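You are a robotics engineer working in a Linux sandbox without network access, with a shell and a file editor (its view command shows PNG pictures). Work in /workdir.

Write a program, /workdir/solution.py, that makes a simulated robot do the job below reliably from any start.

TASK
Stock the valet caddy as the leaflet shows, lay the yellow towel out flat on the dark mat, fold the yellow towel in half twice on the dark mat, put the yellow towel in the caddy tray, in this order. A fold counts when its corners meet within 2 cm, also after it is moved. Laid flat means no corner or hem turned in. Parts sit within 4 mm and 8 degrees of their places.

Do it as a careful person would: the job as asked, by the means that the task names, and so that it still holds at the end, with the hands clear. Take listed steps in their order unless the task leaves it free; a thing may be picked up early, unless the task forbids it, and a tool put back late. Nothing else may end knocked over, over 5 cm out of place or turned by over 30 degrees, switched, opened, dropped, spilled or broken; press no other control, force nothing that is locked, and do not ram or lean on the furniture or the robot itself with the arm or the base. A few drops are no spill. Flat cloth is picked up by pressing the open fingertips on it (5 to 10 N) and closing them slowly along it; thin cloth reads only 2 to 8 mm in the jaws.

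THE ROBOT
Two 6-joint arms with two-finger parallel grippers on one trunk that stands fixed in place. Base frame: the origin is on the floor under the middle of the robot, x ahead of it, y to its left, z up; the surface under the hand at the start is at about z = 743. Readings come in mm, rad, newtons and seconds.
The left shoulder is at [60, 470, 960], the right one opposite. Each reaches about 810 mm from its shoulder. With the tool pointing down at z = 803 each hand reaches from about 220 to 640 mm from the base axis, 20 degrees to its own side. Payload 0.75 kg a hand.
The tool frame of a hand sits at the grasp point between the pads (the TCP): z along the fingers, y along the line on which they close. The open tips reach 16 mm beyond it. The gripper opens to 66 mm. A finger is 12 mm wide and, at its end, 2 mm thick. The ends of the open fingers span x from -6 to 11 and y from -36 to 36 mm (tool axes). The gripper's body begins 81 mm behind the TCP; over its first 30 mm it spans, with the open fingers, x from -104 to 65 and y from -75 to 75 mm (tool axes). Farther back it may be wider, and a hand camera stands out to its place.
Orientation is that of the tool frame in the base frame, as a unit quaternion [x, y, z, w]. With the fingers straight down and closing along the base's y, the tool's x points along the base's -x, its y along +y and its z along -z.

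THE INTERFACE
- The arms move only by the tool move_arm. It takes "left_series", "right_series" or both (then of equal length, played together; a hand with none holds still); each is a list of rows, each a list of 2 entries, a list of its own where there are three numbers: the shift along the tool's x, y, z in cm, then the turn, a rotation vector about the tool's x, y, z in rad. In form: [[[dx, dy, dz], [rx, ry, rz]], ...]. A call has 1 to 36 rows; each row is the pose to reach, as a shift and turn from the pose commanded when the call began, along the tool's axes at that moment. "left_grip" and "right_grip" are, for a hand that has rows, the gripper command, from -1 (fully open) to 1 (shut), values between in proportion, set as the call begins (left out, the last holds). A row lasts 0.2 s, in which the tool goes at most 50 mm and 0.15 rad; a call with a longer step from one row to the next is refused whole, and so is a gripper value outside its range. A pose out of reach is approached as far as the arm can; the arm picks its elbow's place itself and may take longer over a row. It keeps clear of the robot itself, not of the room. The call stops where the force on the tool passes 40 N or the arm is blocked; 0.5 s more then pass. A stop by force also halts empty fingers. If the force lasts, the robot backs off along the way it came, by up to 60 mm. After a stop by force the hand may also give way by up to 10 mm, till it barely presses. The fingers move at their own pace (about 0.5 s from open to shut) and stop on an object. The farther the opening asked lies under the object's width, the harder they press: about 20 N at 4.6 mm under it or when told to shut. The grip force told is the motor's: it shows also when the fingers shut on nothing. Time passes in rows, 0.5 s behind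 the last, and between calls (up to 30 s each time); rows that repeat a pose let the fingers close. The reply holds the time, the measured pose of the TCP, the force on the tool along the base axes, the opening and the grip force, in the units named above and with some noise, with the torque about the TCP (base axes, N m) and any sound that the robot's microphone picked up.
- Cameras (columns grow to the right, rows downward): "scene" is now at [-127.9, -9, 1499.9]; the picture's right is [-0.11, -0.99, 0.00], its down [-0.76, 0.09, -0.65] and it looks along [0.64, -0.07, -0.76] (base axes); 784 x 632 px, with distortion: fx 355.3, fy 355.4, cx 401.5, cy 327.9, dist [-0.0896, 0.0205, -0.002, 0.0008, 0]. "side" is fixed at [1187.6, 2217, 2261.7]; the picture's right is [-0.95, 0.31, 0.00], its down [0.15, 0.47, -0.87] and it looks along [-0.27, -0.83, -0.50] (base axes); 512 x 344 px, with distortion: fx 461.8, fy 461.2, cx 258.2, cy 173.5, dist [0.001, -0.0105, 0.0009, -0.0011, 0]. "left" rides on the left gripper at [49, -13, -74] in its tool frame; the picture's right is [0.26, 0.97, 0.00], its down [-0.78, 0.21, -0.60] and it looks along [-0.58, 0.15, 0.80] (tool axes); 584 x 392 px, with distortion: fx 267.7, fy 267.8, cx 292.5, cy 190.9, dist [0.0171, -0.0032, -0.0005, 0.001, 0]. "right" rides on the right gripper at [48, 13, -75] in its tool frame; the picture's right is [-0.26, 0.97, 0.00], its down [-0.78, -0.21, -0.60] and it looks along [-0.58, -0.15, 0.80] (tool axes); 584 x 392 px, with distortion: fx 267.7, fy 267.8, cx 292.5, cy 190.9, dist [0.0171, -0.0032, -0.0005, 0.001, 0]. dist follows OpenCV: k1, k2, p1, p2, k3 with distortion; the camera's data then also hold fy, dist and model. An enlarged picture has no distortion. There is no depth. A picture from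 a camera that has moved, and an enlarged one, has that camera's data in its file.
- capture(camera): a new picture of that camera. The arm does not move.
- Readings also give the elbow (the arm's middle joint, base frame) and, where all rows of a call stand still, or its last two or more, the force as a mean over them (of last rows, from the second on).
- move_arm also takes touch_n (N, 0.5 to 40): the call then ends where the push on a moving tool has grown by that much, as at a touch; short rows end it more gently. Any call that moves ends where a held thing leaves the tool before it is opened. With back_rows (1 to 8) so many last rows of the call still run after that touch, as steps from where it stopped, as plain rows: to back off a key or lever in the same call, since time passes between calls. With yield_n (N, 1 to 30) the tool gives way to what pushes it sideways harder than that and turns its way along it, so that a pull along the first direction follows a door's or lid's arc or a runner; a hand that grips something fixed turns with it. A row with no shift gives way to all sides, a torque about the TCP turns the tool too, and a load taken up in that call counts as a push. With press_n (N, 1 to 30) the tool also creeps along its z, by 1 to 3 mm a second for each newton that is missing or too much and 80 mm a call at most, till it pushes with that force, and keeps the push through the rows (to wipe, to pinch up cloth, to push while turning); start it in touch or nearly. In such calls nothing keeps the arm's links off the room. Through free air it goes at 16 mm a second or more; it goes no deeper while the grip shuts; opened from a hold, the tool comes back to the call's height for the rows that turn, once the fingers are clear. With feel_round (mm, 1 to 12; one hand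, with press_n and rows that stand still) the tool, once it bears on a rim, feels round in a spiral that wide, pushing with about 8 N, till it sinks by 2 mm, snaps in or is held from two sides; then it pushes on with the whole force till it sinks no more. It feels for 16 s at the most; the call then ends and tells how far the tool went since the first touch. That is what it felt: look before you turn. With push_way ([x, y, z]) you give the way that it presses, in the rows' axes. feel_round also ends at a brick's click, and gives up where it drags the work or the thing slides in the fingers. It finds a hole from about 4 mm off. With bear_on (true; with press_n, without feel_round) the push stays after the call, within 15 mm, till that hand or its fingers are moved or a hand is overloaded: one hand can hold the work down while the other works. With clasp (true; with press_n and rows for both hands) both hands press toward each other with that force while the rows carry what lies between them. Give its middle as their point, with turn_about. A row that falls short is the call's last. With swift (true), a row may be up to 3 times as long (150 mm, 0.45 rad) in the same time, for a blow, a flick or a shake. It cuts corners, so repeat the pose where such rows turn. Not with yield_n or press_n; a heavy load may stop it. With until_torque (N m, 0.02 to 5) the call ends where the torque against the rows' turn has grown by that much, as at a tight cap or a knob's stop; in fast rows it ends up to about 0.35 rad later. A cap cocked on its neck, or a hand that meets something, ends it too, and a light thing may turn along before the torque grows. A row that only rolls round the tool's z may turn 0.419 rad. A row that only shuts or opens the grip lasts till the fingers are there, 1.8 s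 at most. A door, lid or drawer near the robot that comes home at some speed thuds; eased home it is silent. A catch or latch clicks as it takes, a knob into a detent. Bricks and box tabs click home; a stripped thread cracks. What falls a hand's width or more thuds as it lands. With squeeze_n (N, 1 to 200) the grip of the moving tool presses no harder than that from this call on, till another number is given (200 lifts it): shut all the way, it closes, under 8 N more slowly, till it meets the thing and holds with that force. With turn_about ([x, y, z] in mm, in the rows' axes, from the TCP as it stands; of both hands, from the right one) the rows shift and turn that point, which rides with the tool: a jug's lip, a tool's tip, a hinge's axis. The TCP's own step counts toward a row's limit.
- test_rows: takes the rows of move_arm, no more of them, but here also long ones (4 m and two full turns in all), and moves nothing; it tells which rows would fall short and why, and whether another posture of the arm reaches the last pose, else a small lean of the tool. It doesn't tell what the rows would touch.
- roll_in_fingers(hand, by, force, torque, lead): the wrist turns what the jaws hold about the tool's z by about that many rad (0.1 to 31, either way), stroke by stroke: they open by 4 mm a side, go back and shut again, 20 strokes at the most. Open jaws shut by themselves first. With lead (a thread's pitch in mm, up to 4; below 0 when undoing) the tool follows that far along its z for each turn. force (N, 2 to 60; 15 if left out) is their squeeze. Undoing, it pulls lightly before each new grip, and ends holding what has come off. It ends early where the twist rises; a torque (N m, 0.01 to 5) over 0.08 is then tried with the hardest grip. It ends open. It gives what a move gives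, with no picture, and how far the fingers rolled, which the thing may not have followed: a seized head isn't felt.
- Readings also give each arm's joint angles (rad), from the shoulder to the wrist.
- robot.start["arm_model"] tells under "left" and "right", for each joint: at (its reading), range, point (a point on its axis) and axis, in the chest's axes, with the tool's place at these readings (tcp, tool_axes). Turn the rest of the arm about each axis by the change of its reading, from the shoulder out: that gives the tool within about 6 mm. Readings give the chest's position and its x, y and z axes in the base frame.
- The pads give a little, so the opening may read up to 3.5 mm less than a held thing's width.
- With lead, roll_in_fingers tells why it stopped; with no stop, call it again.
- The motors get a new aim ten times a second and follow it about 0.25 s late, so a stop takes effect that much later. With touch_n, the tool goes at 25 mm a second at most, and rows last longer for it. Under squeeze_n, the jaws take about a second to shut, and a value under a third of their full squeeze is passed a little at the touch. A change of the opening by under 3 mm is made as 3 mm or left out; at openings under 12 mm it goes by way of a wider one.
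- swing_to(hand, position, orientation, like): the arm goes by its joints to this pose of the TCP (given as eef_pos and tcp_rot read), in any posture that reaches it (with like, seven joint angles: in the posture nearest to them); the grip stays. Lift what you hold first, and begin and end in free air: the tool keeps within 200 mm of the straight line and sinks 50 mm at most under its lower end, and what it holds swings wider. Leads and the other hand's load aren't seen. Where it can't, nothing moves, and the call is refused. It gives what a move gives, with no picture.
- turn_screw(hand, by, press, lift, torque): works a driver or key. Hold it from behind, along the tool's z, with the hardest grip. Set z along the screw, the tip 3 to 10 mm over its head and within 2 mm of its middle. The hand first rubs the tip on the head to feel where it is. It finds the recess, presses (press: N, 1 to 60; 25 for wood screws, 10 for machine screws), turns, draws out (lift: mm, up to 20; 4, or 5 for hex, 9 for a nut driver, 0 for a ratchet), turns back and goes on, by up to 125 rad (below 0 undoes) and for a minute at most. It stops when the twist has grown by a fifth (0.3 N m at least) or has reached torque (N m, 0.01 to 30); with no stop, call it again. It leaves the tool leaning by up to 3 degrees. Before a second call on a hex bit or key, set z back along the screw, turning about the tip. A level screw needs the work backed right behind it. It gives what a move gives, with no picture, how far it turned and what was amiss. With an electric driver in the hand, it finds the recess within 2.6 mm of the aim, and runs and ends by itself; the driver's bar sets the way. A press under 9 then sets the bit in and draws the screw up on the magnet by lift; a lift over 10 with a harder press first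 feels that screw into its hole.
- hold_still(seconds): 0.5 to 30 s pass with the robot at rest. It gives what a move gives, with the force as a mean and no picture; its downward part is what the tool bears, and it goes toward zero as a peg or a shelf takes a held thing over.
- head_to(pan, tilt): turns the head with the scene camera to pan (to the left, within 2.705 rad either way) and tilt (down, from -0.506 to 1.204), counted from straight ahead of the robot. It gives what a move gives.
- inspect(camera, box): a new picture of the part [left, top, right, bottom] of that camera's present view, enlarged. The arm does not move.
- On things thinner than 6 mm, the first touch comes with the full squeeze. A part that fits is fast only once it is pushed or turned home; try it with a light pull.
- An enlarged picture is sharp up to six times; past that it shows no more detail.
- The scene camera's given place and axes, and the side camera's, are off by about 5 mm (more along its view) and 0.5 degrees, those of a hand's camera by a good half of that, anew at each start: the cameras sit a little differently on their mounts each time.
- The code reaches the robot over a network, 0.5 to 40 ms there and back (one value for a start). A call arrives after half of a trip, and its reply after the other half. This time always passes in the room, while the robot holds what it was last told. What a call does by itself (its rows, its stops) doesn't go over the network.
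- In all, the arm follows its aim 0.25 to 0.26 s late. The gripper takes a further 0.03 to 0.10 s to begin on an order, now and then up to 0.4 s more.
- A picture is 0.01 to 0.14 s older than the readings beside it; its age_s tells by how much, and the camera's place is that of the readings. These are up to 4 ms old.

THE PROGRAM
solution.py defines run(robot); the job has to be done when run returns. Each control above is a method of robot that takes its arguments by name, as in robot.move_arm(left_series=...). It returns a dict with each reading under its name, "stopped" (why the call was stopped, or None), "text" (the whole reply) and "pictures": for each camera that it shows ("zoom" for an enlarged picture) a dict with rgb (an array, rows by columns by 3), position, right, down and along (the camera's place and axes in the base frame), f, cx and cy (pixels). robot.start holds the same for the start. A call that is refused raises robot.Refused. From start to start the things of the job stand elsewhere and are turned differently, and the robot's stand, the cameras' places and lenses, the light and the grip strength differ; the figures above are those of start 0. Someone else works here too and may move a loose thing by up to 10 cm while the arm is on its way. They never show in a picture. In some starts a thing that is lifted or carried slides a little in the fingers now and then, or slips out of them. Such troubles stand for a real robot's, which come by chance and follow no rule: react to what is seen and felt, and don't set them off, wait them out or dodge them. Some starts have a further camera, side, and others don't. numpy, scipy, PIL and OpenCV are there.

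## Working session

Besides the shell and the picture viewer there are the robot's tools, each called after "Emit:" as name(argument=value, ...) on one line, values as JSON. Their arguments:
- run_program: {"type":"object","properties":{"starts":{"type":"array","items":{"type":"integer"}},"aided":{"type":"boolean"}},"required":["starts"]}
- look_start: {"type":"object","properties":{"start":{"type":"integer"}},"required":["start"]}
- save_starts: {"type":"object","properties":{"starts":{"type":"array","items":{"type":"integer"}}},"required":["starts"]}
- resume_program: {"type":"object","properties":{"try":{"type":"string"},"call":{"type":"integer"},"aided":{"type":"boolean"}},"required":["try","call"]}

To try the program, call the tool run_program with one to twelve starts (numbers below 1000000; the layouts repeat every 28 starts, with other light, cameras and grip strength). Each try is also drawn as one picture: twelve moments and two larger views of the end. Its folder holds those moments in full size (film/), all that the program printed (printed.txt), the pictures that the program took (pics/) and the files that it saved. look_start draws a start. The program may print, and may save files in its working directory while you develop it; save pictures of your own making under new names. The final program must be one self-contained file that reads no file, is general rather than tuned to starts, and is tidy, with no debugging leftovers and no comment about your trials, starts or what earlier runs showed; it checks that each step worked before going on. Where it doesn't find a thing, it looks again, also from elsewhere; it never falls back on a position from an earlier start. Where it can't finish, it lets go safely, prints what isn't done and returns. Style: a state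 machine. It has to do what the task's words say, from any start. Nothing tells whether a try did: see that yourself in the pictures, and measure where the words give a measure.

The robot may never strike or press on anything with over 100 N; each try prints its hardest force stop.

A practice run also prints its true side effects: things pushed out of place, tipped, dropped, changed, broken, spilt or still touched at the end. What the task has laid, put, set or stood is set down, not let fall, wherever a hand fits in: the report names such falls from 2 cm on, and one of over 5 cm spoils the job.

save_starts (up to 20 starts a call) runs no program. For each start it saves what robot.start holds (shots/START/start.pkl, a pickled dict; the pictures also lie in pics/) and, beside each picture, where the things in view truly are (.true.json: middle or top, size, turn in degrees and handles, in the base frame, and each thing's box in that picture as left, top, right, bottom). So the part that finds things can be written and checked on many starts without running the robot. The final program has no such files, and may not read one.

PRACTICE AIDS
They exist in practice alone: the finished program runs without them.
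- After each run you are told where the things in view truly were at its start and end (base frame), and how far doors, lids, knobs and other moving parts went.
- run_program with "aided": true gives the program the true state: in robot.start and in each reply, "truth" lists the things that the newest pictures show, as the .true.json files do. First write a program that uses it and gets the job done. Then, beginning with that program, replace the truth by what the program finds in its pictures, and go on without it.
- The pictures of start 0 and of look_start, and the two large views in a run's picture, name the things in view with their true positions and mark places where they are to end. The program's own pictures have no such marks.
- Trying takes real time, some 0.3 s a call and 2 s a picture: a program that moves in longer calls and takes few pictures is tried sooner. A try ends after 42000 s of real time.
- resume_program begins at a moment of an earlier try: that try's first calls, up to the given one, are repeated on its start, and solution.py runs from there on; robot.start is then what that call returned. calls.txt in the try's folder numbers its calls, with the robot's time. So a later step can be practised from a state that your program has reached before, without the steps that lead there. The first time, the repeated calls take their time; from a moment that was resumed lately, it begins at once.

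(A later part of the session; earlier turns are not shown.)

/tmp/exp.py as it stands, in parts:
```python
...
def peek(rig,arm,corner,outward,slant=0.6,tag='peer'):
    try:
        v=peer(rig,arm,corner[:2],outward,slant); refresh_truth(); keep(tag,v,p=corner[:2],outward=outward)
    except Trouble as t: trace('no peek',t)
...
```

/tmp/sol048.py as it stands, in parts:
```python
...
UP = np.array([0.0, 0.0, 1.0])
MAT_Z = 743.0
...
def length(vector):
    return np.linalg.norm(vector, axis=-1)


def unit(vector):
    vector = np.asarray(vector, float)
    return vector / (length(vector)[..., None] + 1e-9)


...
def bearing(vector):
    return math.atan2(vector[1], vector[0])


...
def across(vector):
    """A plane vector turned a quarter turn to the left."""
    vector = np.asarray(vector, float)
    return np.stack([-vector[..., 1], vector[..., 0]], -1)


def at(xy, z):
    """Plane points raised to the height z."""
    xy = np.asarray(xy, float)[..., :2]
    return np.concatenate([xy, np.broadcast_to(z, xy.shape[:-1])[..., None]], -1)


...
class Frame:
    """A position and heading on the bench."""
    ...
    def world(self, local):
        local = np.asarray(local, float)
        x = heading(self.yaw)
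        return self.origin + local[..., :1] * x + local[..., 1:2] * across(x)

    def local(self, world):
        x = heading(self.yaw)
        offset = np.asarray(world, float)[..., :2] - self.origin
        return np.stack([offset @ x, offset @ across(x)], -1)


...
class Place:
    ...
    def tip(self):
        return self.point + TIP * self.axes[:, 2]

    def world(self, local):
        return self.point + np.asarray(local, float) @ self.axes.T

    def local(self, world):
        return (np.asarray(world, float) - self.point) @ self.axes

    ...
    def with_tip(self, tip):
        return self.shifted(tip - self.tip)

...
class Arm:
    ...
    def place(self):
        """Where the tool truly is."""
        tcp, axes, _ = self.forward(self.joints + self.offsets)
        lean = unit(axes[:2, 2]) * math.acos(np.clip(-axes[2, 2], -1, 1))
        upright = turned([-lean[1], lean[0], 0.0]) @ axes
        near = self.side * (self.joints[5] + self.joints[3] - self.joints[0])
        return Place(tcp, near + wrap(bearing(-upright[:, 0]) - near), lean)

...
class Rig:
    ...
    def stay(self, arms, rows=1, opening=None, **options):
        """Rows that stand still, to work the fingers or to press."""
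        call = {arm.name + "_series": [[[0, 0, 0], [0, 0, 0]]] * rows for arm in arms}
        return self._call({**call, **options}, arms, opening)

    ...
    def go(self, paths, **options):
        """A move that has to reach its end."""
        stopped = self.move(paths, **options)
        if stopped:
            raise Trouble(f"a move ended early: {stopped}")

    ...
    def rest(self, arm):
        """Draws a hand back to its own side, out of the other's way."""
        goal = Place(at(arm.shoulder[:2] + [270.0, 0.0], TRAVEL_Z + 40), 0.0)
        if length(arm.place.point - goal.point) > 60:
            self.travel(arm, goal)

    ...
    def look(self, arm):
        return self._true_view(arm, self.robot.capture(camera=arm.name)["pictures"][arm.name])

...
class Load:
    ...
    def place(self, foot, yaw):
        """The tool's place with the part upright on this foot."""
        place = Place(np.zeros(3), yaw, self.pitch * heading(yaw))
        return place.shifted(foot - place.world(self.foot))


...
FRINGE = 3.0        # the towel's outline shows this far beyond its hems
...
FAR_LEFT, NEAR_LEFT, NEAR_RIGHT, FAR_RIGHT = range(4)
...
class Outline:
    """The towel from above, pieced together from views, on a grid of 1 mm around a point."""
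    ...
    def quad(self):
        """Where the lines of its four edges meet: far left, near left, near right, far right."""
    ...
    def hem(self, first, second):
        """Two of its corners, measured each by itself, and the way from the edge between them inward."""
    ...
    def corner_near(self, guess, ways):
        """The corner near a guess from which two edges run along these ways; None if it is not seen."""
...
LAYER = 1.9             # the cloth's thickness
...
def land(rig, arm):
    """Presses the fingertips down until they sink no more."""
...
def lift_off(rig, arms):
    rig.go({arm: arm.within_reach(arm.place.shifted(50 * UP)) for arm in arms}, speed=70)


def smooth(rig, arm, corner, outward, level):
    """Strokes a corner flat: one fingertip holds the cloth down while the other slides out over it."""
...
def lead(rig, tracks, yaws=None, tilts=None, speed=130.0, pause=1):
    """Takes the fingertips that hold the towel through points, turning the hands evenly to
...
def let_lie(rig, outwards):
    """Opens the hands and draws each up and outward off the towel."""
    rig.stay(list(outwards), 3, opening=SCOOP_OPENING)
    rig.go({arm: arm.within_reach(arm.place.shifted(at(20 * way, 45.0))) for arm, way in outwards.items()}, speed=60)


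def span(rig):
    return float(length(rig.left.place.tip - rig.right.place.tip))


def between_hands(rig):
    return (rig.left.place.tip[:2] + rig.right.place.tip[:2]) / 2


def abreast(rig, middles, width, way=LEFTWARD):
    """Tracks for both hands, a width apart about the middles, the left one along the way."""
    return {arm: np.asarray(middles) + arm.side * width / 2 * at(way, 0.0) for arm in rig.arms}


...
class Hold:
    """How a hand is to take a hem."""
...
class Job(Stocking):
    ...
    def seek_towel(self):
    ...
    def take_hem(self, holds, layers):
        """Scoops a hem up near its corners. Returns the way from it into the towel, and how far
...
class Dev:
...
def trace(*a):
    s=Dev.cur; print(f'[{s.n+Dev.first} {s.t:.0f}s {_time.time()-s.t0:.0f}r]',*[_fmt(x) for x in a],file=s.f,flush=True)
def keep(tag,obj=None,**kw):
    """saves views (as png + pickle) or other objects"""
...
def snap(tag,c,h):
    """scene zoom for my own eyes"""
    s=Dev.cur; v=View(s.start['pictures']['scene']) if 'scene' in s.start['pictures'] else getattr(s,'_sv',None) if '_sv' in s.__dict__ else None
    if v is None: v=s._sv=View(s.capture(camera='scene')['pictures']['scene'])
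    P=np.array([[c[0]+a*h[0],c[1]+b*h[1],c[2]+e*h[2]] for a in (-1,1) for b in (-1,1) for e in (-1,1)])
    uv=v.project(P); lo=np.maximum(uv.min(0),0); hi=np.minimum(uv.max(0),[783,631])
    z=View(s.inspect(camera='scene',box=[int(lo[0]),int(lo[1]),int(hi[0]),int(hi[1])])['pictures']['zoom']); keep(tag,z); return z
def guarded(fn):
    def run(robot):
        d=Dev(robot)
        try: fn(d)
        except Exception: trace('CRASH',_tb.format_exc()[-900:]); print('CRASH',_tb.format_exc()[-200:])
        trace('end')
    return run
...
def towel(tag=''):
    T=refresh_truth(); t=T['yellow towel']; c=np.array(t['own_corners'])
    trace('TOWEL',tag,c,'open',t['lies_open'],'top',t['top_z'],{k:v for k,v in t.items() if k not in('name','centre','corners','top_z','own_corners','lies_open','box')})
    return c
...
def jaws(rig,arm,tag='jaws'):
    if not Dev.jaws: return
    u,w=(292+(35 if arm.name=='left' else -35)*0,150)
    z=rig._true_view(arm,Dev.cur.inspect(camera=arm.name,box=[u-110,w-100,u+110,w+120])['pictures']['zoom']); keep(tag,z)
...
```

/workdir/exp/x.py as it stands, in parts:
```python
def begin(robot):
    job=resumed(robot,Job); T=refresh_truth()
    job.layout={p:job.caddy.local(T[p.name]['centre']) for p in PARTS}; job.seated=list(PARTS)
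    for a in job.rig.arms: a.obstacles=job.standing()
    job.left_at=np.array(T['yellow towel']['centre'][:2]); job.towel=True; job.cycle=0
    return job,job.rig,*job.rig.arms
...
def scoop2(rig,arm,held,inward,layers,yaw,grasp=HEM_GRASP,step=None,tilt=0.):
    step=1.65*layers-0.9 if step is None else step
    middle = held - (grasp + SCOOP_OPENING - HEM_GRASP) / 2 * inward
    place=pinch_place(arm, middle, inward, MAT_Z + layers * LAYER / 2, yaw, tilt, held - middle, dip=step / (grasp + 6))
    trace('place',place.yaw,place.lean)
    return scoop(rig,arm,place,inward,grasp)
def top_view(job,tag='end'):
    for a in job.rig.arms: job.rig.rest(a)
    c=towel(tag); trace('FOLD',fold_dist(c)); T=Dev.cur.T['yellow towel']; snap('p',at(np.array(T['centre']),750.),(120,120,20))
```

```bash
cd /workdir; diff src_047/90_towel_job.py src/90_towel_job.py | grep -v '^>' | head -150; cat exp/x.py exp/x1.py exp/x2.py exp/full.py; cat dev/x.sh dev/l.sh dev/b.sh
```

```text
1,4c1,2
< EASY_REACH = np.array([424.0, 0.0])         # both hands reach all of a towel that lies here
< FOLDED_X = 305.0                            # the near edge of the folded towel
< WHOLE, HALF = SIDE + 2 * FRINGE, SIDE / 2 + 2 * FRINGE
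< FAR_LEFT, NEAR_LEFT, NEAR_RIGHT, FAR_RIGHT = range(4)
---
9c7
<     """By which corner a hand is to take a hem, and with what yaw and tilt."""
---
12a11,12
22c22,23
<         self.let_go_at = None   # where a hand last gave it up
---
25d25
<         self.smoothed = False
38c38
<         play = MAT_HALF - size / 2 - [9, 12]
---
44c44
<         return length(self.on_mat_near(EASY_REACH) - EASY_REACH) > 100
---
64,71c64,67
<         if abs(outline.box()[0].yaw) > 0.5 or not outline.measures(WHOLE, 90, 25, 90):
<             return State.DRAW_OUT
<         if self.on_mat(outline) and length(outline.middle - self.on_mat_near(EASY_REACH)) < 40:
<             if self.spreads and not self.smoothed: return State.SMOOTH  # dev
<             if outline.measures(WHOLE, 14, 10, 10) and (self.spreads >= 2 or VARIANT(self) % 2):
<                 return State.FOLD_ONCE
<             if self.spreads >= 2 and outline.measures(WHOLE, 30, 15, 30): return State.FOLD_ONCE  # dev
<         return State.SPREAD if self.spreads < 3 and self.best_hem() else State.DRAW_OUT
---
82,83c78,79
<         inner = self.towel.middle if self.let_go_at is None else self.let_go_at
<         for corner in sorted(self.towel.corners(), key=lambda corner: corner.flaw - length(corner.point - inner) / 40):
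---
93c89
<         self.let_go_at = place.tip[:2]
---
99c95
<         self.left_at, self.let_go_at = np.array([start[0], 180.0]), None
---
162c158,160
<         place = self.corner_pinch(right, corner.point, inward, along, turn, math.pi / 2)
---
165c163
<         self.turns = {left: left.place.yaw + math.pi / 4, right: place.yaw + turn}
---
168,176c166,171
<     def open_out(self):
<         """Lifts the towel by the two corners and lays it out where both hands reach its far hem."""
<         rig, middle = self.rig, self.free_near(EASY_REACH)
<         track = laying(middle - (SIDE / 2 - 54) * AHEAD, -AHEAD, SIDE - 60, 60.0, 22.0)
<         top, width = track[0, 2], min(span(rig), SIDE - 2 * HEM_INSET - 20)
<         way = unit((rig.left.place.tip - rig.right.place.tip)[:2])
<         self.left_at, self.spreads, self.smoothed = middle, 0, False
<         lead(rig, abreast(rig, [at(between_hands(rig) + 60 * AHEAD, top)], width, way))
<         lead(rig, abreast(rig, [at(middle, top)], width), self.turns)
---
179d173
<         towel('hang2')  # dev
181,182c175,184
<         towel('laid2'); trace('span', span(rig), width)  # dev
<         unpinch(rig, {arm: -AHEAD + 0.2 * arm.side * LEFTWARD for arm in rig.arms})
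---
185,192c187,217
<     def scoop_places(self, holds, layers):
<         """For each hand its corner and the place at which to scoop the hem up, and the way inward."""
<         corners, inward = self.towel.hem(*(hold.corner for hold in holds.values()))
<         plan = {}
<         for (arm, hold), corner, other in zip(holds.items(), corners, corners[::-1]):
<             held = corner + (FRINGE + HEM_GRASP) * inward + HEM_INSET * unit(other - corner)
<             plan[arm] = corner, scoop_place(arm, held, inward, self.level_at(held), layers, hold.yaw, hold.tilt)
<         return plan, inward
---
197a223
200c226,227
<         for arm, hold in holds.items():
---
202,203c229
<                 plan, inward = self.scoop_places(holds, layers + deeper)
<                 corner, place = plan[arm]
---
205c231
<                 if has_cloth(arm, layers if hold.corner in (NEAR_LEFT, NEAR_RIGHT) else 1):
---
212,245c238,239
<     def best_hem(self):
<         """The holds for the near or the far hem, whichever lies better; None if neither will do."""
<         options = []
<         for numbers, side in (((NEAR_LEFT, NEAR_RIGHT), 1), ((FAR_LEFT, FAR_RIGHT), 3)):
<             holds = {arm: Hold(number, -arm.side * math.pi / 2) for arm, number in zip(self.rig.arms, numbers)}
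<             flaw = self.towel.raggedness(numbers, SIDE / 2) + abs(self.towel.sides()[side] - WHOLE) / 2
<             flaw += 10 * (side == 1 and self.spreads == 0)      # this one has just been pinched
<             trace('hem', side, flaw)  # dev
<             with suppress(Trouble):
<                 if flaw < 35 and all(place for _, place in self.scoop_places(holds, 1)[0].values()):
<                     options.append((flaw + 20 * (side == 3 and self.mat_is_far), holds))
<         return min(options, key=lambda option: option[0])[1] if options else None
< 
<     def spread(self):
<         """Lifts the towel by its better hem and lays it out flat on the mat."""
<         rig = self.rig
<         inward, _ = self.take_hem(self.best_hem(), 1)
<         way = -np.sign(inward[0]) * AHEAD
<         middle = (self.free_near if way[0] > 0 and self.mat_is_far else self.on_mat_near)(EASY_REACH)
<         track = laying(middle + (SIDE / 2 - HEM_GRASP) * way, way, SIDE - HEM_GRASP, 50.0, 10.0)
<         track[:, 0] = track[:, 0].clip(DECK_X + 35, 640)
<         self.left_at, self.spreads, self.smoothed = middle, self.spreads + 1, False
<         self.way = way  # dev
<         hoist(rig, inward, at([EASY_REACH[0], middle[1]], track[0, 2]), wrap(bearing(-way) - bearing(inward)))
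<         width = stretch(rig, SIDE - HEM_INSET)
<         lead(rig, abreast(rig, track[:1], width), pause=4)
<         towel('hang3'); trace('span', span(rig), width); scene(self.mat, 'p_hang', 900., (200, 220, 150))  # dev
<         lead(rig, abreast(rig, track[1:], width), speed=110)
<         towel('laid3'); trace('tips', *[arm.place.tip for arm in rig.arms], *[arm.place.lean for arm in rig.arms])  # dev
<         let_lie(rig, {arm: way for arm in rig.arms})
<         return State.FIND_TOWEL
< 
<     def smooth_corners(self, numbers, layers):
<         """Strokes some of the corners of the towel's outline flat."""
---
247,258c241,244
<         for corner in corners[numbers]:
<             outward = unit(np.sign(corner - corners.mean(0)))
<             arm = self.rig.left if outward[1] > 0 else self.rig.right
<             self.rig.rest(self.rig.other(arm))
<             closeup(self.rig, arm, at(corner - 25 * outward, CLOTH_Z), 'rough')  # dev
<             smooth(self.rig, arm, corner, outward, MAT_Z + layers * LAYER)
<             closeup(self.rig, arm, at(corner - 25 * outward, CLOTH_Z), 'smooth')  # dev
< 
<     def smooth(self):
<         self.smoothed = True
<         self.smooth_corners([FAR_LEFT, FAR_RIGHT] if self.way[0] > 0 else [NEAR_LEFT, NEAR_RIGHT], 1)
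<         return State.FIND_TOWEL
---
263c249,250
<         rig, hem, drop = self.rig, np.array([FOLDED_X, y]), SIDE - HEM_GRASP
---
265,267c252,254
<         tilts = {arm: hold.tilt for arm, hold in holds.items()}
<         track = laying(hem + (drop + 22) * AHEAD, AHEAD, drop, 70.0, 0.0)[:5]
<         track[4] = at(hem + SIDE / 2 * AHEAD, MAT_Z + drop - SIDE / 2)
---
269,270c256
<         hoist(rig, inward, track[0] + [30 * layers, 0, 0], -bearing(inward), tilts)
<         width = stretch(rig, SIDE - HEM_INSET) if layers == 1 else span(rig)
---
272c258
<         trace('FOLD hung', fold_dist(towel('hangf')), span(rig), *offsets.values()); snap('p_hangf', track[0] - 140 * UP, (60, 190, 160))  # dev
---
def begin(robot):
    job=resumed(robot,Job); T=refresh_truth()
    job.layout={p:job.caddy.local(T[p.name]['centre']) for p in PARTS}; job.seated=list(PARTS)
    for a in job.rig.arms: a.obstacles=job.standing()
    job.left_at=np.array(T['yellow towel']['centre'][:2]); job.towel=True; job.cycle=0
    return job,job.rig,*job.rig.arms
def VARIANT(job): return 0
def corners_now(tag=''): return towel(tag)
def peek(rig,arm,corner,outward,slant=0.6,tag='peer'):
    try:
        v=peer(rig,arm,corner[:2],outward,slant); refresh_truth(); keep(tag,v,p=corner[:2],outward=outward)
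    except Trouble as t: trace('no peek',t)
def drag_spot(rig,arm,spot,shift,level,force=PRESS,way=None):
    way=unit(shift) if way is None else way
    place=pinch_place(arm,spot,way,level,arm.azimuth(spot),stroke=shift)
    press_down(rig,arm,place,0.0); a=arm.place.tip
    rig.press({arm:shift},force,rows=3+int(length(shift)/8)); trace('DRAG',spot,shift,'landed',a,'went',arm.place.tip-a)
    rest=shift-(arm.place.tip-a)[:2]
    if length(rest)>2: rig.press({arm:rest},force,rows=3); trace('   more',arm.place.tip-a)
    lift_off(rig,[arm])
def scoop2(rig,arm,held,inward,layers,yaw,grasp=HEM_GRASP,step=None,tilt=0.):
    step=1.65*layers-0.9 if step is None else step
    middle = held - (grasp + SCOOP_OPENING - HEM_GRASP) / 2 * inward
    place=pinch_place(arm, middle, inward, MAT_Z + layers * LAYER / 2, yaw, tilt, held - middle, dip=step / (grasp + 6))
    trace('place',place.yaw,place.lean)
    return scoop(rig,arm,place,inward,grasp)
def top_view(job,tag='end'):
    for a in job.rig.arms: job.rig.rest(a)
    c=towel(tag); trace('FOLD',fold_dist(c)); T=Dev.cur.T['yellow towel']; snap('p',at(np.array(T['centre']),750.),(120,120,20))
def main(robot):
    job,rig,L,R=begin(robot); Dev.jaws=True
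    c0=towel('begin'); top=np.argsort(c0[:,0])[:2]; low=np.argsort(c0[:,0])[2:]
    top=top[np.argsort(-c0[top,1])]; low=low[np.argsort(-c0[low,1])]
    job.seek_towel()
    job.fold({L: Hold(NEAR_LEFT, math.pi / 2,inset=15.), R: Hold(NEAR_RIGHT, -math.pi / 2,inset=15.)}, 1, 60.)
    for arm,t,l in zip(rig.arms,top,low):
        rig.rest(rig.other(arm)); out=unit(np.array([-1.,arm.side]))
        for i in range(3):
            c=towel('n'); err=(c[l]-c[t]); trace('ERR',arm.name,err); peek(rig,arm,c[l],out)
            if length(err[:2])<4 or i==2: break
            drag_spot(rig,arm,c[t,:2]-16*out,err[:2],MAT_Z+3,way=out)
    for a in rig.arms: rig.rest(a)
    towel('end')
run=guarded(main)
INSET=66.
def main(robot):
    job,rig,L,R=begin(robot); arm=L
    c=towel('begin'); A=c[3,:2]; B=np.array([305.,-103]); inward=unit(B-A); side=across(inward)
    held=scoop2(rig,arm,A+26*inward+INSET*side,inward,2,0.)
    goal=B-26*inward+INSET*side; mid=(held+goal)/2; r=length(goal-held)/2
    def see(t): towel(t); snap('p',at(mid,765.)-[0,90,0],(100,100,25))
    pts=[at(mid-r*math.cos(t)*inward,MAT_Z+10+0.85*r*math.sin(t)) for t in np.linspace(0,math.pi,9)[1:]]
    lead(rig,{arm:pts},speed=110,pause=2); trace('ERR tip',arm.place.tip-at(goal,0.),arm.place.lean); see('placed'); jaws(rig,arm)
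    rig.stay([arm],3,opening=16.); see('opened'); jaws(rig,arm)
    rig.go({arm:arm.place.shifted(55*UP)},speed=60); see('up'); jaws(rig,arm)
    top_view(job)
run=guarded(main)
def VARIANT(job): return (int(abs(job.rig.left.offsets[0]) * 1e7) + 5 * getattr(job, 'cycle', 0)) % 120
BUDGET = 3500
def run_job(job, state):
    job.cycle = 0
    while True:
        try:
            if state is State.DONE: job.cycle += 1; state = State.FIND_TOWEL
            if _time.time() - Dev.cur.t0 > BUDGET - 900 * (state is State.DRAW_OUT) and state.value < State.FOLD_AGAIN.value: return
            trace('==', state.name)
            if job.caddy: save_job(job)
            state = getattr(job, state.name.lower())()
        except Exception as trouble:
            trace('TROUBLE' if isinstance(trouble, Trouble) else 'CRASH', trouble if isinstance(trouble, Trouble) else _tb.format_exc()[-700:].replace('\n', ' '))
            job.failures[state] += 1
            if sum(job.failures.values()) > 20: return
            try: job.let_go()
            except Trouble as t: trace('TROUBLE letting go', t); job.rig.stay(job.rig.arms, 3, opening=40.)
            if state.value >= State.FOLD_ONCE.value: job.cycle += 1
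            if state.value >= State.FIND_TOWEL.value or job.failures[State.FIND_PARTS] >= 2:
                state = State.FIND_TOWEL; job.feet = {}
            elif state in (State.HAND_OVER, State.SEAT_PART, State.CHECK_STOCK):
                state = State.FIND_CADDY
def main(robot): run_job(Job(robot),State.CALIBRATE)
run=guarded(main)
#!/bin/bash
# x.sh RUN CALL exp : builds a resumed experiment
cd /workdir/dev; python3 mkres.py $1:$2; cd ..; dev/b.sh res x $3; date
#!/bin/bash
# l.sh [pattern] : the newest run's log
d=$(ls -d /workdir/runs/* | tail -1); basename $d; grep -E "${1:-TOWEL|ERR|DRAG|more|CRASH|TROUBLE|!|Error|scooped|FOLD|TRAY|] end}" $d/log.txt | sed -E 's/^\[([0-9]+) [0-9]+s ([0-9]+)r\]/\1 \2r/; s/\.0([],])/\1/g; s/ \{\}$//' | cut -c1-${2:-170}
#!/bin/bash
# b.sh exp1 exp2 ... : concatenates experiments and builds
cd /workdir; rm -f /tmp/exp.py; for f in "$@"; do cat exp/$f.py >> /tmp/exp.py; done; python3 dev/build.py /tmp/exp.py
```

```bash
cd /workdir; cat dev/hooks.py; cat dev/vj.py; cat dev/mkres.py | head -40; grep -n "def clearance" -A22 src/50_handling.py
```

```text
# ---- development hooks
import pickle as _pickle, time as _time, os as _os, traceback as _tb
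class Dev:
    cur=None; first=0
    def __init__(s,robot):
        s._r=robot; s.start=robot.start; s.Refused=robot.Refused; s.n=0; s.t=robot.start.get('time',0); s.t0=_time.time()
        s.f=open('log.txt','w'); s.T={}; s.calls=open('calls.pkl','wb'); Dev.cur=s; s._note('start',{},robot.start); s.k=0; s.pics=[]
        _os.makedirs('dbg',exist_ok=True)
    def _note(s,name,kw,r):
        for t in r.get('truth') or []: s.T[t['name']]=t
        s.t=r.get('time',s.t)
        _pickle.dump((s.n,name,kw,{k:v for k,v in r.items() if k!='pictures'}),s.calls); s.calls.flush()
    def __getattr__(s,name):
        def call(**kw):
            s.n+=1; r=getattr(s._r,name)(**kw); s._note(name,kw,r)
            extra=[l for l in r['text'].split('\n') if any(w in l for w in ('stopped','reach','sound','heard','left the','slip','thud','click')) and 'as much as was asked' not in l]
            if extra and name!='test_rows': trace('   !',name,' | '.join(extra)[:260])
            return r
        return call
def _fmt(a):
    if isinstance(a,np.ndarray): return str(np.round(a.astype(float),1 if np.abs(a).max(initial=0)>5 else 2).tolist()).replace(' ','')
    if isinstance(a,(float,np.floating)): return '%.2f'%a
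    if isinstance(a,(list,tuple)): return '['+','.join(_fmt(x) for x in a)+']'
    return str(a)
def trace(*a):
    s=Dev.cur; print(f'[{s.n+Dev.first} {s.t:.0f}s {_time.time()-s.t0:.0f}r]',*[_fmt(x) for x in a],file=s.f,flush=True)
def keep(tag,obj=None,**kw):
    """saves views (as png + pickle) or other objects"""
    s=Dev.cur; s.k+=1; base=f'dbg/{s.k:03d}_{tag}'
    def pack(o):
        if isinstance(o,View):
            d=dict(o.__dict__); d['rgb']=cv2.imencode('.png',o.rgb)[1]; d['free']=cv2.imencode('.png',o.free.astype(np.uint8))[1]
            return ('View',{k:v for k,v in d.items() if k in('rgb','free','origin','axes','lens','distortion','size','joints','eye')})
        if isinstance(o,(Frame,Place)): return (type(o).__name__,dict(o.__dict__))
        if isinstance(o,Arm): return o.name
        if isinstance(o,(list,tuple)): return [pack(x) for x in o]
        if isinstance(o,dict): return {pack(k):pack(x) for k,x in o.items()}
        return o
    _pickle.dump(dict(obj=pack(obj),truth=dict(s.T),n=s.n,**pack(kw)),open(base+'.pkl','wb'))
def refresh_truth():
    s=Dev.cur; s.capture(camera='scene'); return s.T
def snap(tag,c,h):
    """scene zoom for my own eyes"""
    s=Dev.cur; v=View(s.start['pictures']['scene']) if 'scene' in s.start['pictures'] else getattr(s,'_sv',None) if '_sv' in s.__dict__ else None
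    if v is None: v=s._sv=View(s.capture(camera='scene')['pictures']['scene'])
    P=np.array([[c[0]+a*h[0],c[1]+b*h[1],c[2]+e*h[2]] for a in (-1,1) for b in (-1,1) for e in (-1,1)])
    uv=v.project(P); lo=np.maximum(uv.min(0),0); hi=np.minimum(uv.max(0),[783,631])
    z=View(s.inspect(camera='scene',box=[int(lo[0]),int(lo[1]),int(hi[0]),int(hi[1])])['pictures']['zoom']); keep(tag,z); return z
def guarded(fn):
    def run(robot):
        d=Dev(robot)
        try: fn(d)
        except Exception: trace('CRASH',_tb.format_exc()[-900:]); print('CRASH',_tb.format_exc()[-200:])
        trace('end')
    return run
def report(part):
    if not Dev.cur.T: return
    T=refresh_truth(); t=T['valet caddy']; F=Frame(np.array(t['centre'][:2]),math.radians(t['yaw']))
    trace('RESULT',part.colour,F.local(T[part.name]['centre']),T[part.name]['centre'][2],T[part.name]['tilt'],t['centre'])
def towel(tag=''):
    T=refresh_truth(); t=T['yellow towel']; c=np.array(t['own_corners'])
    trace('TOWEL',tag,c,'open',t['lies_open'],'top',t['top_z'],{k:v for k,v in t.items() if k not in('name','centre','corners','top_z','own_corners','lies_open','box')})
    return c
def save_job(job,name='job'):
    rig=job.rig
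    d=dict(start={k:v for k,v in Dev.cur.start.items() if k!='pictures'},arms=[dict(offsets=a.offsets,mount=a.mount,lag=a.lag,gains=a.gains) for a in rig.arms],
           mat=(job.mat.origin,job.mat.yaw),caddy=(job.caddy.origin,job.caddy.yaw) if job.caddy else None,n=Dev.cur.n,first=Dev.first)
    _pickle.dump(d,open(name+'.pkl','wb')); trace('SAVED',name)
def scene(mat,tag,z=800.,h=(260,330,80)): return snap(tag,at(mat.origin+[0,40],z),h)
def jaws(rig,arm,tag='jaws'):
    if not Dev.jaws: return
    u,w=(292+(35 if arm.name=='left' else -35)*0,150)
    z=rig._true_view(arm,Dev.cur.inspect(camera=arm.name,box=[u-110,w-100,u+110,w+120])['pictures']['zoom']); keep(tag,z)
Dev.jaws=True
def fold_dist(c):
    d=length(c[:,None]-c[None]); return np.round(d[np.triu_indices(4,1)])
def closeup(rig,arm,p,tag='close',half=45):
    try:
        pl=arm.viewpoints(p,260,HOVER_Z-20)[0]; rig.travel(arm,pl,height=HOVER_Z,opening=FULL_OPENING,pause=2)
    except (Trouble,IndexError) as t: trace('no closeup',t); return
    v=rig.look(arm); P=np.array(p)+half*np.array([[1,1,0],[1,-1,0],[-1,1,0],[-1,-1,0],[0,0,.6]]); keep(tag,rig.enlarge(arm,v,P),p=p)
"""vj.py cols w h run start:tag:idx,.. ..."""
from vout import *
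cols,w,h=map(int,sys.argv[1:4]); ims=[];lab=[]; n=int(sys.argv[4])
for a in sys.argv[5:]:
    s,t,*sel=a.split(':')
    for r in runs(n):
        if s!='all' and r.split('start')[-1] not in s.split(','): continue
        ks=[k for tt in t.split(',') for k in kept(r,tt)]; ks.sort(key=lambda k:k['n'])
        if sel and '-' in sel[0][1:] and ',' not in sel[0]: lo,hi=map(int,sel[0].split('-')); ks=[k for k in ks if lo<=k['n']<=hi]
        elif sel: ks=[ks[int(i)] for i in sel[0].split(',') if -len(ks)<=int(i)<len(ks)]
        for k in ks: ims.append(k['obj'].rgb); lab.append(r.split('start')[-1]+' '+str(k['n']))
grid(ims,cols,'/workdir/view/a.png',size=(w,h),labels=lab)
"""mkres.py run:call ... -> exp/res.py, the calibration that resumed experiments need"""
from lib import *
import base64
out=[]
for a in sys.argv[1:]:
    run,call=a.split(':'); r='/workdir/runs/'+run; d=pickle.load(open(r+'/job.pkl','rb'))
    off=d.get('first',0)
    rep=[c[3] for c in calls(r) if c[0]+off<=int(call) and 'left_eef_pos' in c[3]][-1]
    st={k:d['start'][k] for k in ('arm_model','chest position')}
    out.append(dict(key=np.r_[rep['left_eef_pos'],rep['right_eef_pos']],start=st,arms=d['arms'],mat=d['mat'],caddy=d['caddy'],call=int(call),name=a))
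open('/workdir/exp/res.py','w').write('''
import base64 as _b
_RES=_pickle.loads(_b.b64decode(%r))
def resumed(robot,cls):
    s=robot.start; d=min(_RES,key=lambda d:length(d['key']-np.r_[s['left_eef_pos'],s['right_eef_pos']]))
    robot.start={**s,**d['start'],'pictures':{n:robot.capture(camera=n)['pictures'][n] for n in ('left','right')}}
    job=cls(robot); Dev.first=d['call']; job.resume_name=d['name']; trace('RESUMED',d['name'])
    for a,c in zip(job.rig.arms,d['arms']): a.offsets,a.mount,a.gains=c['offsets'],c['mount'],c['gains']
    job.mat=Frame(*d['mat']); job.caddy=Frame(*d['caddy']); save_job(job)
    return job
'''%base64.b64encode(pickle.dumps(out)))
19:def clearance(place, opening, standing):
20-    """How far the hand at a place stays from the robot's deck and the standing parts."""
21-    points, body = place.world(hand_points(opening)), place.world(BODY_POINTS)
22-    gaps = [np.maximum(body[:, 0] - DECK_X, body[:, 2] - DECK_Z) - 10]
23-    for shape, foot in standing:
24-        apart, above = length(points[:, :2] - foot[:2]), points[:, 2] - foot[2]
25-        gaps += [np.maximum(apart - shape.radius, above - shape.height + shape.cap),
26-                 np.maximum(apart - shape.top_radius, above - shape.height)]
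27-    return np.concatenate(gaps).min()
28-
29-
30-@dataclass
31-class Load:
32-    """How an upright part sits in the fingers: its foot in the tool's axes, and how far the
33-    tool leans along its heading."""
34-    part: Part
35-    foot: np.ndarray
36-    pitch: float
37-
38-    @classmethod
39-    def planned(cls, part, pitch):
40-        return cls(part, part.shape.grip * np.array([math.sin(pitch), 0.0, math.cos(pitch)]), pitch)
41-
```

```bash
cd /workdir; cat >> exp/x.py <<'EOF'
def put_tips(rig,goals,tries=2,speed=30,**kw):
    for _ in range(tries):
        rig.go({a:a.place.with_tip(g) for a,g in goals.items()},speed=speed,pause=2,**kw)
    trace('ERR tips',*[a.place.tip-g for a,g in goals.items()])
def release_pat(rig,ways,see=lambda t:None):
    arms=list(ways); base={a:a.place.tip for a in arms}
    rig.stay(arms,2,opening=16.); see('opened')
    put_tips(rig,{a:base[a]+at(8*ways[a],12.) for a in arms},1,opening=44.)
    put_tips(rig,{a:base[a]+at(31*ways[a],10.) for a in arms},1); see('over')
    put_tips(rig,{a:base[a]+at(38*ways[a],-2.) for a in arms},1)
    for a in arms: land(rig,a)
    see('patted')
    lift_off(rig,arms)
EOF
cat > exp/x3.py <<'EOF'
def main(robot):
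    job,rig,L,R=begin(robot); Dev.jaws=False
    c0=towel('begin')
    job.seek_towel(); q=job.towel.quad()
    inward,off=job.take_hem({L: Hold(NEAR_LEFT, math.pi / 2,inset=22.), R: Hold(NEAR_RIGHT, -math.pi / 2,inset=22.)},1)
    Dev.jaws=True
    def see(t): towel(t); snap('p',at([390,q[:,1].mean()],790.),(130,190,50))
    F=Frame(between_hands(rig),bearing(inward)); side=across(inward); width=span(rig)-1
    xf=470.; end=F.world([(xf-26-F.origin[0])/inward[0],0])
    P=lambda d,h: at(end-d*inward,MAT_Z+h)
    lead(rig,abreast(rig,[at(F.origin+10*inward,MAT_Z+70),P(197,135)],width,side),speed=90,pause=2); see('pulled')
    lead(rig,abreast(rig,[P(130,130),P(75,105),P(40,75)],width,side),speed=90,pause=3); see('look')
    goals={}
    for a in rig.arms:
        guess=end+26*inward+a.side*160*side; v=rig.look(a); keep('p',v)
        c=Outline([v],guess,200).corner_near(guess,[-inward,-a.side*side]); trace('ERR corner',a.name,guess,c,off[a])
        goals[a]=at(c-off[a][0]*inward+off[a][1]*side,MAT_Z+9)
    trace('ERR span',width,length(goals[L]-goals[R]))
    lead(rig,{a:[g+at(-12*inward,28.),g+4*UP] for a,g in goals.items()},speed=70,pause=2)
    put_tips(rig,goals); see('placed'); jaws(rig,L)
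    def see2(t): towel(t); jaws(rig,L)
    release_pat(rig,{a:inward for a in rig.arms},see2)
    top_view(job)
run=guarded(main)
EOF
dev/x.sh 047_start25 641 x3
```

```text
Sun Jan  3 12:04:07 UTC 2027
```

Emit:
resume_program(try="047_start25", call=641, aided=true)

```text
start 25: the program ran to its end; ended at 1128 s after 65 calls; force stops 0; side effects: none; picture: runs/055_start25/film.png
truly, at the start (base frame, mm): valet caddy middle [513.0, -365.0, 760.0], turned -12.0 degrees; glass cleaner bottle middle [269.0, 479.0, 800.0], turned -76.0 degrees; wax bottle middle [342.0, 296.0, 800.0], turned -97.0 degrees; wheel cleaner bottle middle [330.0, 376.0, 800.0], turned -14.0 degrees; touch-up paint stick middle [415.0, 500.0, 782.0], turned -47.0 degrees; lacquer stick middle [256.0, 340.0, 782.0], turned -54.0 degrees; door seal stick middle [331.0, 453.0, 782.0], turned 34.0 degrees; lock oil stick middle [273.0, 421.0, 782.0], turned -161.0 degrees; yellow towel middle [552.0, 447.0, 755.0], its own corners [[557.0, 467.0, 741.0], [617.0, 397.0, 741.0], [540.0, 395.0, 753.0], [470.0, 579.0, 741.0]], 29% lying open; dark mat top [435.0, 40.0, 743.0], turned -90.0 degrees; caddy tray top [501.0, -423.0, 744.0], turned -12.0 degrees
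truly, at the end (base frame, mm): valet caddy middle [513.0, -365.0, 760.0], turned -12.0 degrees; glass cleaner bottle middle [471.0, -227.0, 808.0], turned -130.0 degrees; wax bottle middle [539.0, -241.0, 808.0], turned 67.0 degrees; wheel cleaner bottle middle [606.0, -255.0, 808.0], turned -84.0 degrees; touch-up paint stick middle [452.0, -284.0, 790.0], turned -146.0 degrees; lacquer stick middle [502.0, -293.0, 790.0], turned 38.0 degrees; door seal stick middle [552.0, -303.0, 790.0], turned -10.0 degrees; lock oil stick middle [602.0, -313.0, 790.0], turned 176.0 degrees; yellow towel middle [406.0, 47.0, 745.0], its own corners [[485.0, 201.0, 747.0], [479.0, -107.0, 753.0], [463.0, -105.0, 757.0], [475.0, 200.0, 759.0]], 51% lying open; dark mat top [435.0, 40.0, 743.0], turned -90.0 degrees; caddy tray top [501.0, -423.0, 744.0], turned -12.0 degrees
```

```bash
cd /workdir; dev/l.sh; cd dev; python3 vj.py 4 400 300 55 25:jaws,p
```

```text
055_start25
645 2r TOWEL begin [[576,200,749],[564,-104,755],[262,-108,745],[263,207,744]] open 0.98 top 755.00
664 52r   scooped [288.1,189.3] [-1.08,1.85] 2.60
672 108r   scooped [288.2,-85.7] [-0.52,-2.33] 2.40
674 119r TOWEL pulled [[486,201,747],[475,-104,761],[244,-105,885],[246,205,877]] open 0.77 top 896.00
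678 134r TOWEL look [[485,201,747],[476,-104,761],[400,-106,815],[395,204,812]] open 0.51 top 826.00
680 135r ERR corner left [468.8,213.1] [484.6,204.2] [29.2,-21.7]
681 136r ERR corner right [471.2,-106.9] [483.3,-104.8] [29.2,21.4]
681 136r ERR span 278.63 265.94
684 157r ERR tips [0.97,-0.89,0.27] [-0.59,-0.13,-1.1]
685 158r TOWEL placed [[485,201,747],[476,-104,760],[447,-103,751],[451,193,750]] open 0.51 top 763.00
689 180r TOWEL opened [[485,201,747],[476,-104,760],[445,-104,762],[449,196,759]] open 0.51 top 764.00
691 185r ERR tips [-1.13,1.14,1.43] [-1.94,-1.11,-1.93]
692 189r ERR tips [-0.17,0.42,-3] [0.56,-0.26,3.67]
693 190r TOWEL over [[485,201,747],[479,-106,755],[462,-107,758],[468,200,761]] open 0.51 top 761.00
695 196r ERR tips [-0.25,-0.47,-0.37] [0.8,2.15,-0.71]
700 223r TOWEL patted [[486,201,744],[480,-107,753],[457,-102,752],[483,197,754]] open 0.51 top 759.00
705 237r TOWEL end [[485,201,747],[479,-107,753],[463,-105,757],[475,200,759]] open 0.51 top 759.00
705 237r FOLD [308,307,16,17,307,305]
706 237r end
```

View /workdir/view/a.png

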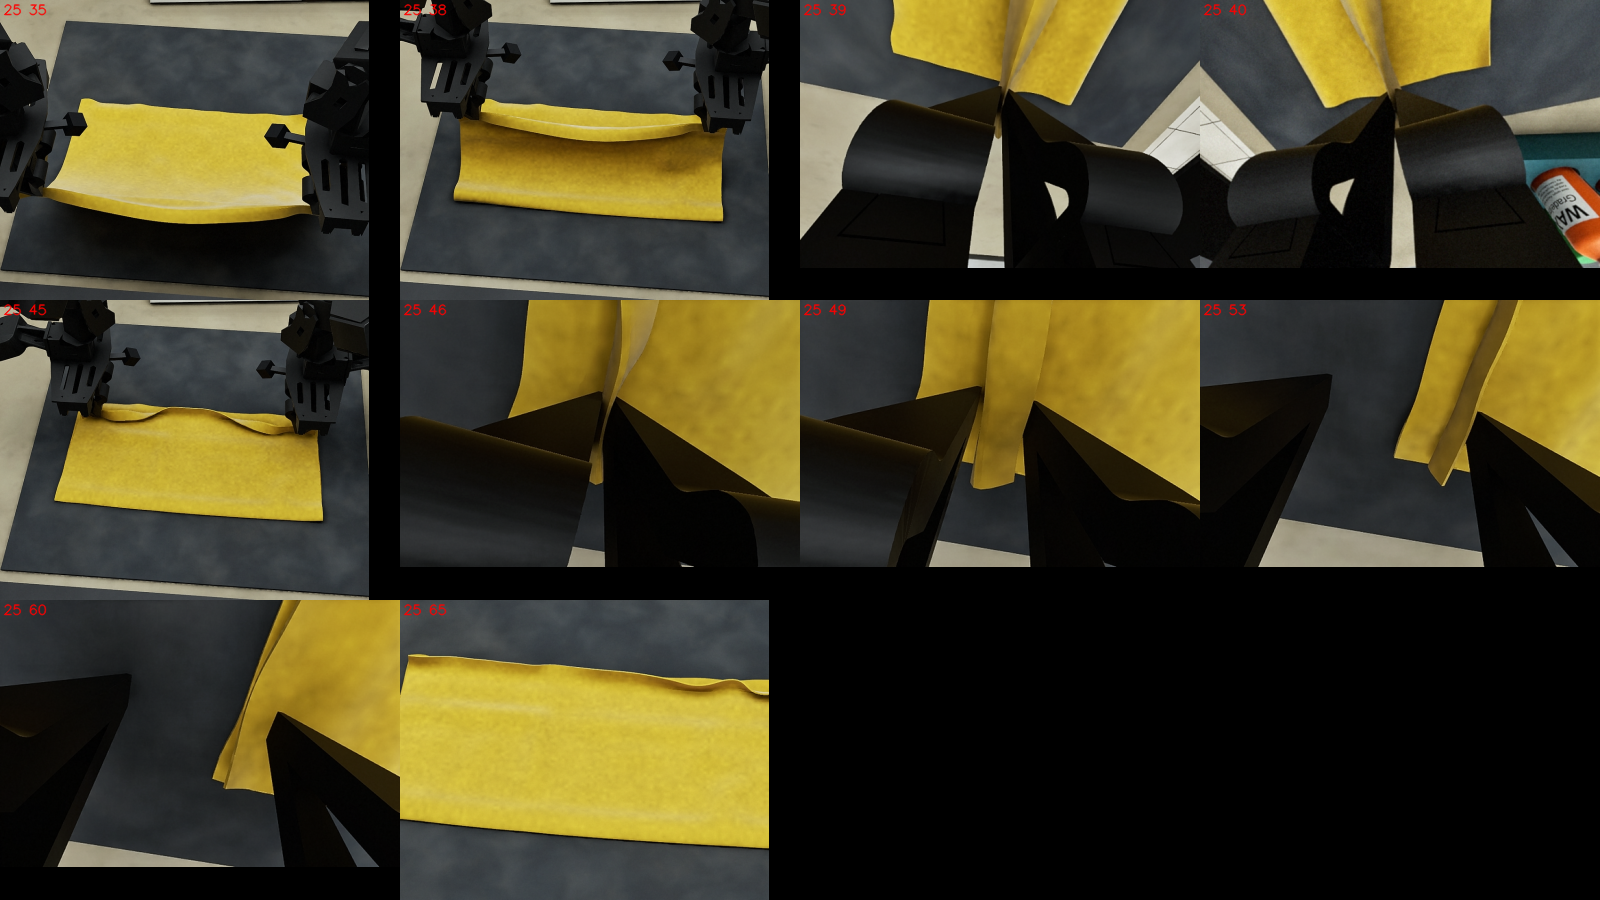

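```bash
cd /workdir; cat >> exp/x.py <<'EOF'
def take2(job,grasp,inset):
    rig,off=job.rig,{}
    corners,inward=job.towel.hem(NEAR_LEFT,NEAR_RIGHT)
    for arm in rig.arms: rig.rest(arm)
    for arm,corner,other in zip(rig.arms,corners,corners[::-1]):
        held=corner+(FRINGE+grasp)*inward+inset*unit(other-corner)
        off[arm]=Frame(corner,bearing(inward)).local(scoop2(rig,arm,held,inward,1,arm.side*math.pi/2,grasp,step=0.95))
    return inward,off
def fold1(job,G,inset,height,see=lambda t:None,xf=470.,extra=0.):
    rig=job.rig; L,R=rig.arms
    inward,off=take2(job,G,inset); towel('held')
    F=Frame(between_hands(rig),bearing(inward)); side=across(inward); width=span(rig)-3
    end=F.world([(xf-26-F.origin[0])/inward[0],0]); k=(157-G)/131
    P=lambda d,h: at(end-d*inward,MAT_Z+h)
    lead(rig,abreast(rig,[at(F.origin+10*inward,MAT_Z+70*k),P(207,135*k)],width,side),speed=90,pause=2); see('pulled')
    lead(rig,abreast(rig,[P(130,130*k),P(130-55*k,105*k),P(130-90*k,75*k)],width,side),speed=90,pause=3)
    goals={}
    for a in rig.arms:
        guess=end+26*inward+a.side*160*side; v=rig.look(a)
        c=Outline([v],guess,200).corner_near(guess,[-inward,-a.side*side]); trace('ERR corner',a.name,guess,c,off[a])
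        goals[a]=at(c+(extra-off[a][0])*inward+off[a][1]*side,MAT_Z+height)
    ex=length(goals[L]-goals[R])-width; goals={a:g-at(ex/2*a.side*side,0.) for a,g in goals.items()}
    lead(rig,{a:[g+at(-12*inward,28.),g+4*UP] for a,g in goals.items()},speed=70,pause=2)
    put_tips(rig,goals); see('placed')
    return inward
EOF
cat > exp/x3.py <<'EOF'
def main(robot):
    job,rig,L,R=begin(robot); Dev.jaws=False
    job.seek_towel(); q=job.towel.quad()
    def see(t): towel(t); snap('p',at([390,q[:,1].mean()],790.),(130,190,50))
    inward=fold1(job,48.,20.,14.,see); Dev.jaws=True
    def see2(t): towel(t); jaws(rig,L); jaws(rig,R)
    see2('placed')
    put_tips(rig,{a:a.place.tip+at(25*inward,2.) for a in rig.arms},1,opening=66.); see2('opened')
    lift_off(rig,rig.arms); see2('up')
    top_view(job)
run=guarded(main)
EOF
dev/x.sh 047_start25 641 x3
```

```text
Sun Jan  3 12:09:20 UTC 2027
```

Emit:
resume_program(try="047_start25", call=641, aided=true)

```text
start 25: the program ran to its end; ended at 1113 s after 58 calls; force stops 0; side effects: none; picture: runs/056_start25/film.png
truly, at the start (base frame, mm): valet caddy middle [513.0, -365.0, 760.0], turned -12.0 degrees; glass cleaner bottle middle [269.0, 479.0, 800.0], turned -76.0 degrees; wax bottle middle [342.0, 296.0, 800.0], turned -97.0 degrees; wheel cleaner bottle middle [330.0, 376.0, 800.0], turned -14.0 degrees; touch-up paint stick middle [415.0, 500.0, 782.0], turned -47.0 degrees; lacquer stick middle [256.0, 340.0, 782.0], turned -54.0 degrees; door seal stick middle [331.0, 453.0, 782.0], turned 34.0 degrees; lock oil stick middle [273.0, 421.0, 782.0], turned -161.0 degrees; yellow towel middle [552.0, 447.0, 755.0], its own corners [[557.0, 467.0, 741.0], [617.0, 397.0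, 741.0], [540.0, 395.0, 753.0], [470.0, 579.0, 741.0]], 29% lying open; dark mat top [435.0, 40.0, 743.0], turned -90.0 degrees; caddy tray top [501.0, -423.0, 744.0], turned -12.0 degrees
truly, at the end (base frame, mm): valet caddy middle [513.0, -365.0, 760.0], turned -12.0 degrees; glass cleaner bottle middle [471.0, -227.0, 808.0], turned -130.0 degrees; wax bottle middle [539.0, -241.0, 808.0], turned 67.0 degrees; wheel cleaner bottle middle [606.0, -255.0, 808.0], turned -84.0 degrees; touch-up paint stick middle [452.0, -284.0, 790.0], turned -146.0 degrees; lacquer stick middle [502.0, -293.0, 790.0], turned 38.0 degrees; door seal stick middle [552.0, -303.0, 790.0], turned -10.0 degrees; lock oil stick middle [602.0, -313.0, 790.0], turned 176.0 degrees; yellow towel middle [385.0, 47.0, 746.0], its own corners [[468.0, 200.0, 747.0], [456.0, -105.0, 760.0], [404.0, -107.0, 750.0], [405.0, 203.0, 749.0]], 49% lying open; dark mat top [435.0, 40.0, 743.0], turned -90.0 degrees; caddy tray top [501.0, -423.0, 744.0], turned -12.0 degrees
```

```bash
cd /workdir; dev/l.sh; cd dev; python3 vj.py 5 320 260 56 25:jaws,p
```

```text
056_start25
663 51r   scooped [309.9,191.1] [3.33,0.81] 3.10
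671 102r   scooped [310.5,-87.2] [3.6,-1.44] 3.20
672 103r TOWEL held [[575,201,749],[564,-104,755],[312,-101,753],[313,207,759]] open 0.86 top 772.00
674 115r TOWEL pulled [[468,200,747],[455,-104,761],[238,-98,859],[240,205,858]] open 0.75 top 872.00
678 130r ERR corner left [468.9,212.8] [467.2,203.2] [50.9,-20.1]
679 131r ERR corner right [471,-107.2] [463.2,-105.5] [51.5,19.8]
682 148r ERR tips [-0.53,0.17,1.03] [0.76,0.25,1.36]
683 149r TOWEL placed [[468,200,747],[456,-105,761],[410,-102,757],[416,201,759]] open 0.48 top 773.00
685 150r TOWEL placed [[468,200,747],[456,-105,761],[410,-102,757],[416,201,759]] open 0.48 top 773.00
688 158r ERR tips [-3.58,0.76,-4.83] [-3.13,-3.64,-2.81]
689 159r TOWEL opened [[468,200,747],[456,-105,760],[404,-107,750],[405,203,749]] open 0.49 top 760.00
693 163r TOWEL up [[468,200,747],[456,-105,760],[404,-107,750],[405,203,749]] open 0.49 top 760.00
698 173r TOWEL end [[468,200,747],[456,-105,760],[404,-107,750],[405,203,749]] open 0.49 top 760.00
698 173r FOLD [306,314,63,53,312,310]
699 173r end
```

View /workdir/view/a.png

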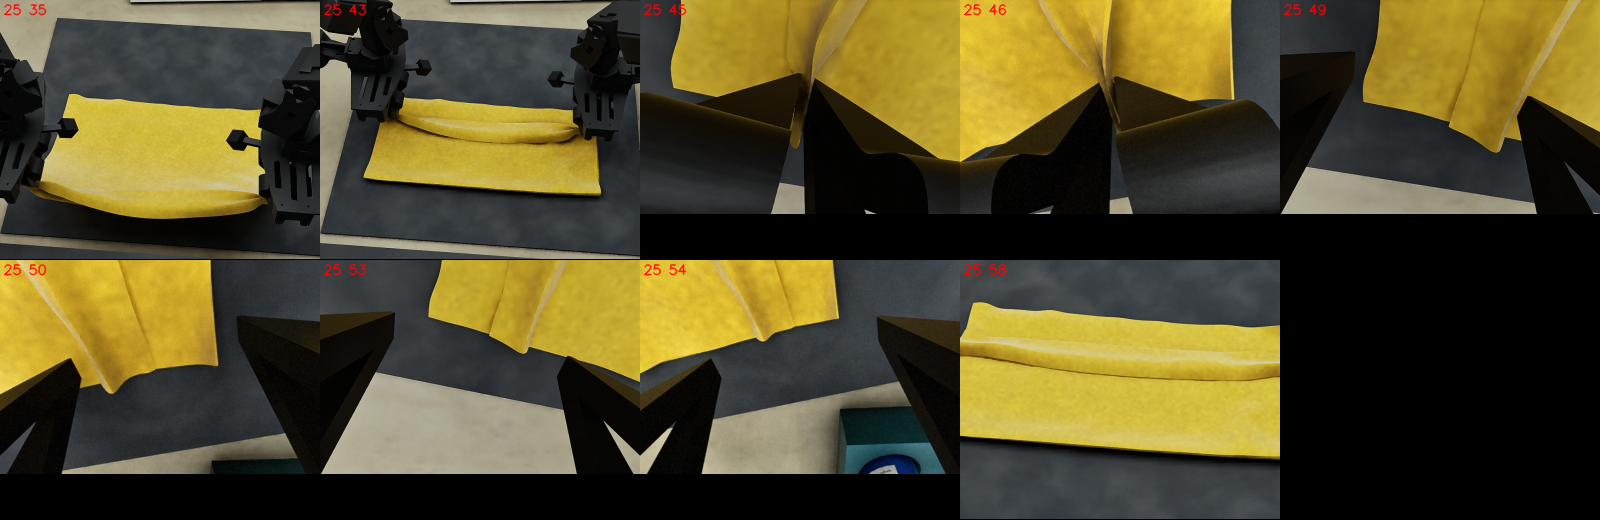

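```bash
cd /workdir; cat > exp/x3.py <<'EOF'
def main(robot):
    job,rig,L,R=begin(robot); Dev.jaws=False
    job.seek_towel(); q=job.towel.quad()
    inward=fold1(job,26.,20.,11.,towel,xf=455.,extra=4.); Dev.jaws=True
    def see2(t): towel(t); jaws(rig,L); jaws(rig,R)
    tips={a:a.place.tip[:2] for a in rig.arms}
    let_lie(rig,{a:inward for a in rig.arms}); see2('released')
    for a in rig.arms: rig.rest(a)
    for a in rig.arms:
        out=unit(inward+a.side*across(inward)); c=tips[a]+26*inward+20*a.side*across(inward)
        peek(rig,a,c,out,0.3)
        smooth(rig,a,c,out,MAT_Z+2*LAYER); towel('smoothed'); peek(rig,a,c,out,0.3); rig.rest(a)
    top_view(job)
run=guarded(main)
EOF
dev/x.sh 047_start25 641 x3
```

```text
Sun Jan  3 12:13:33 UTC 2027
```

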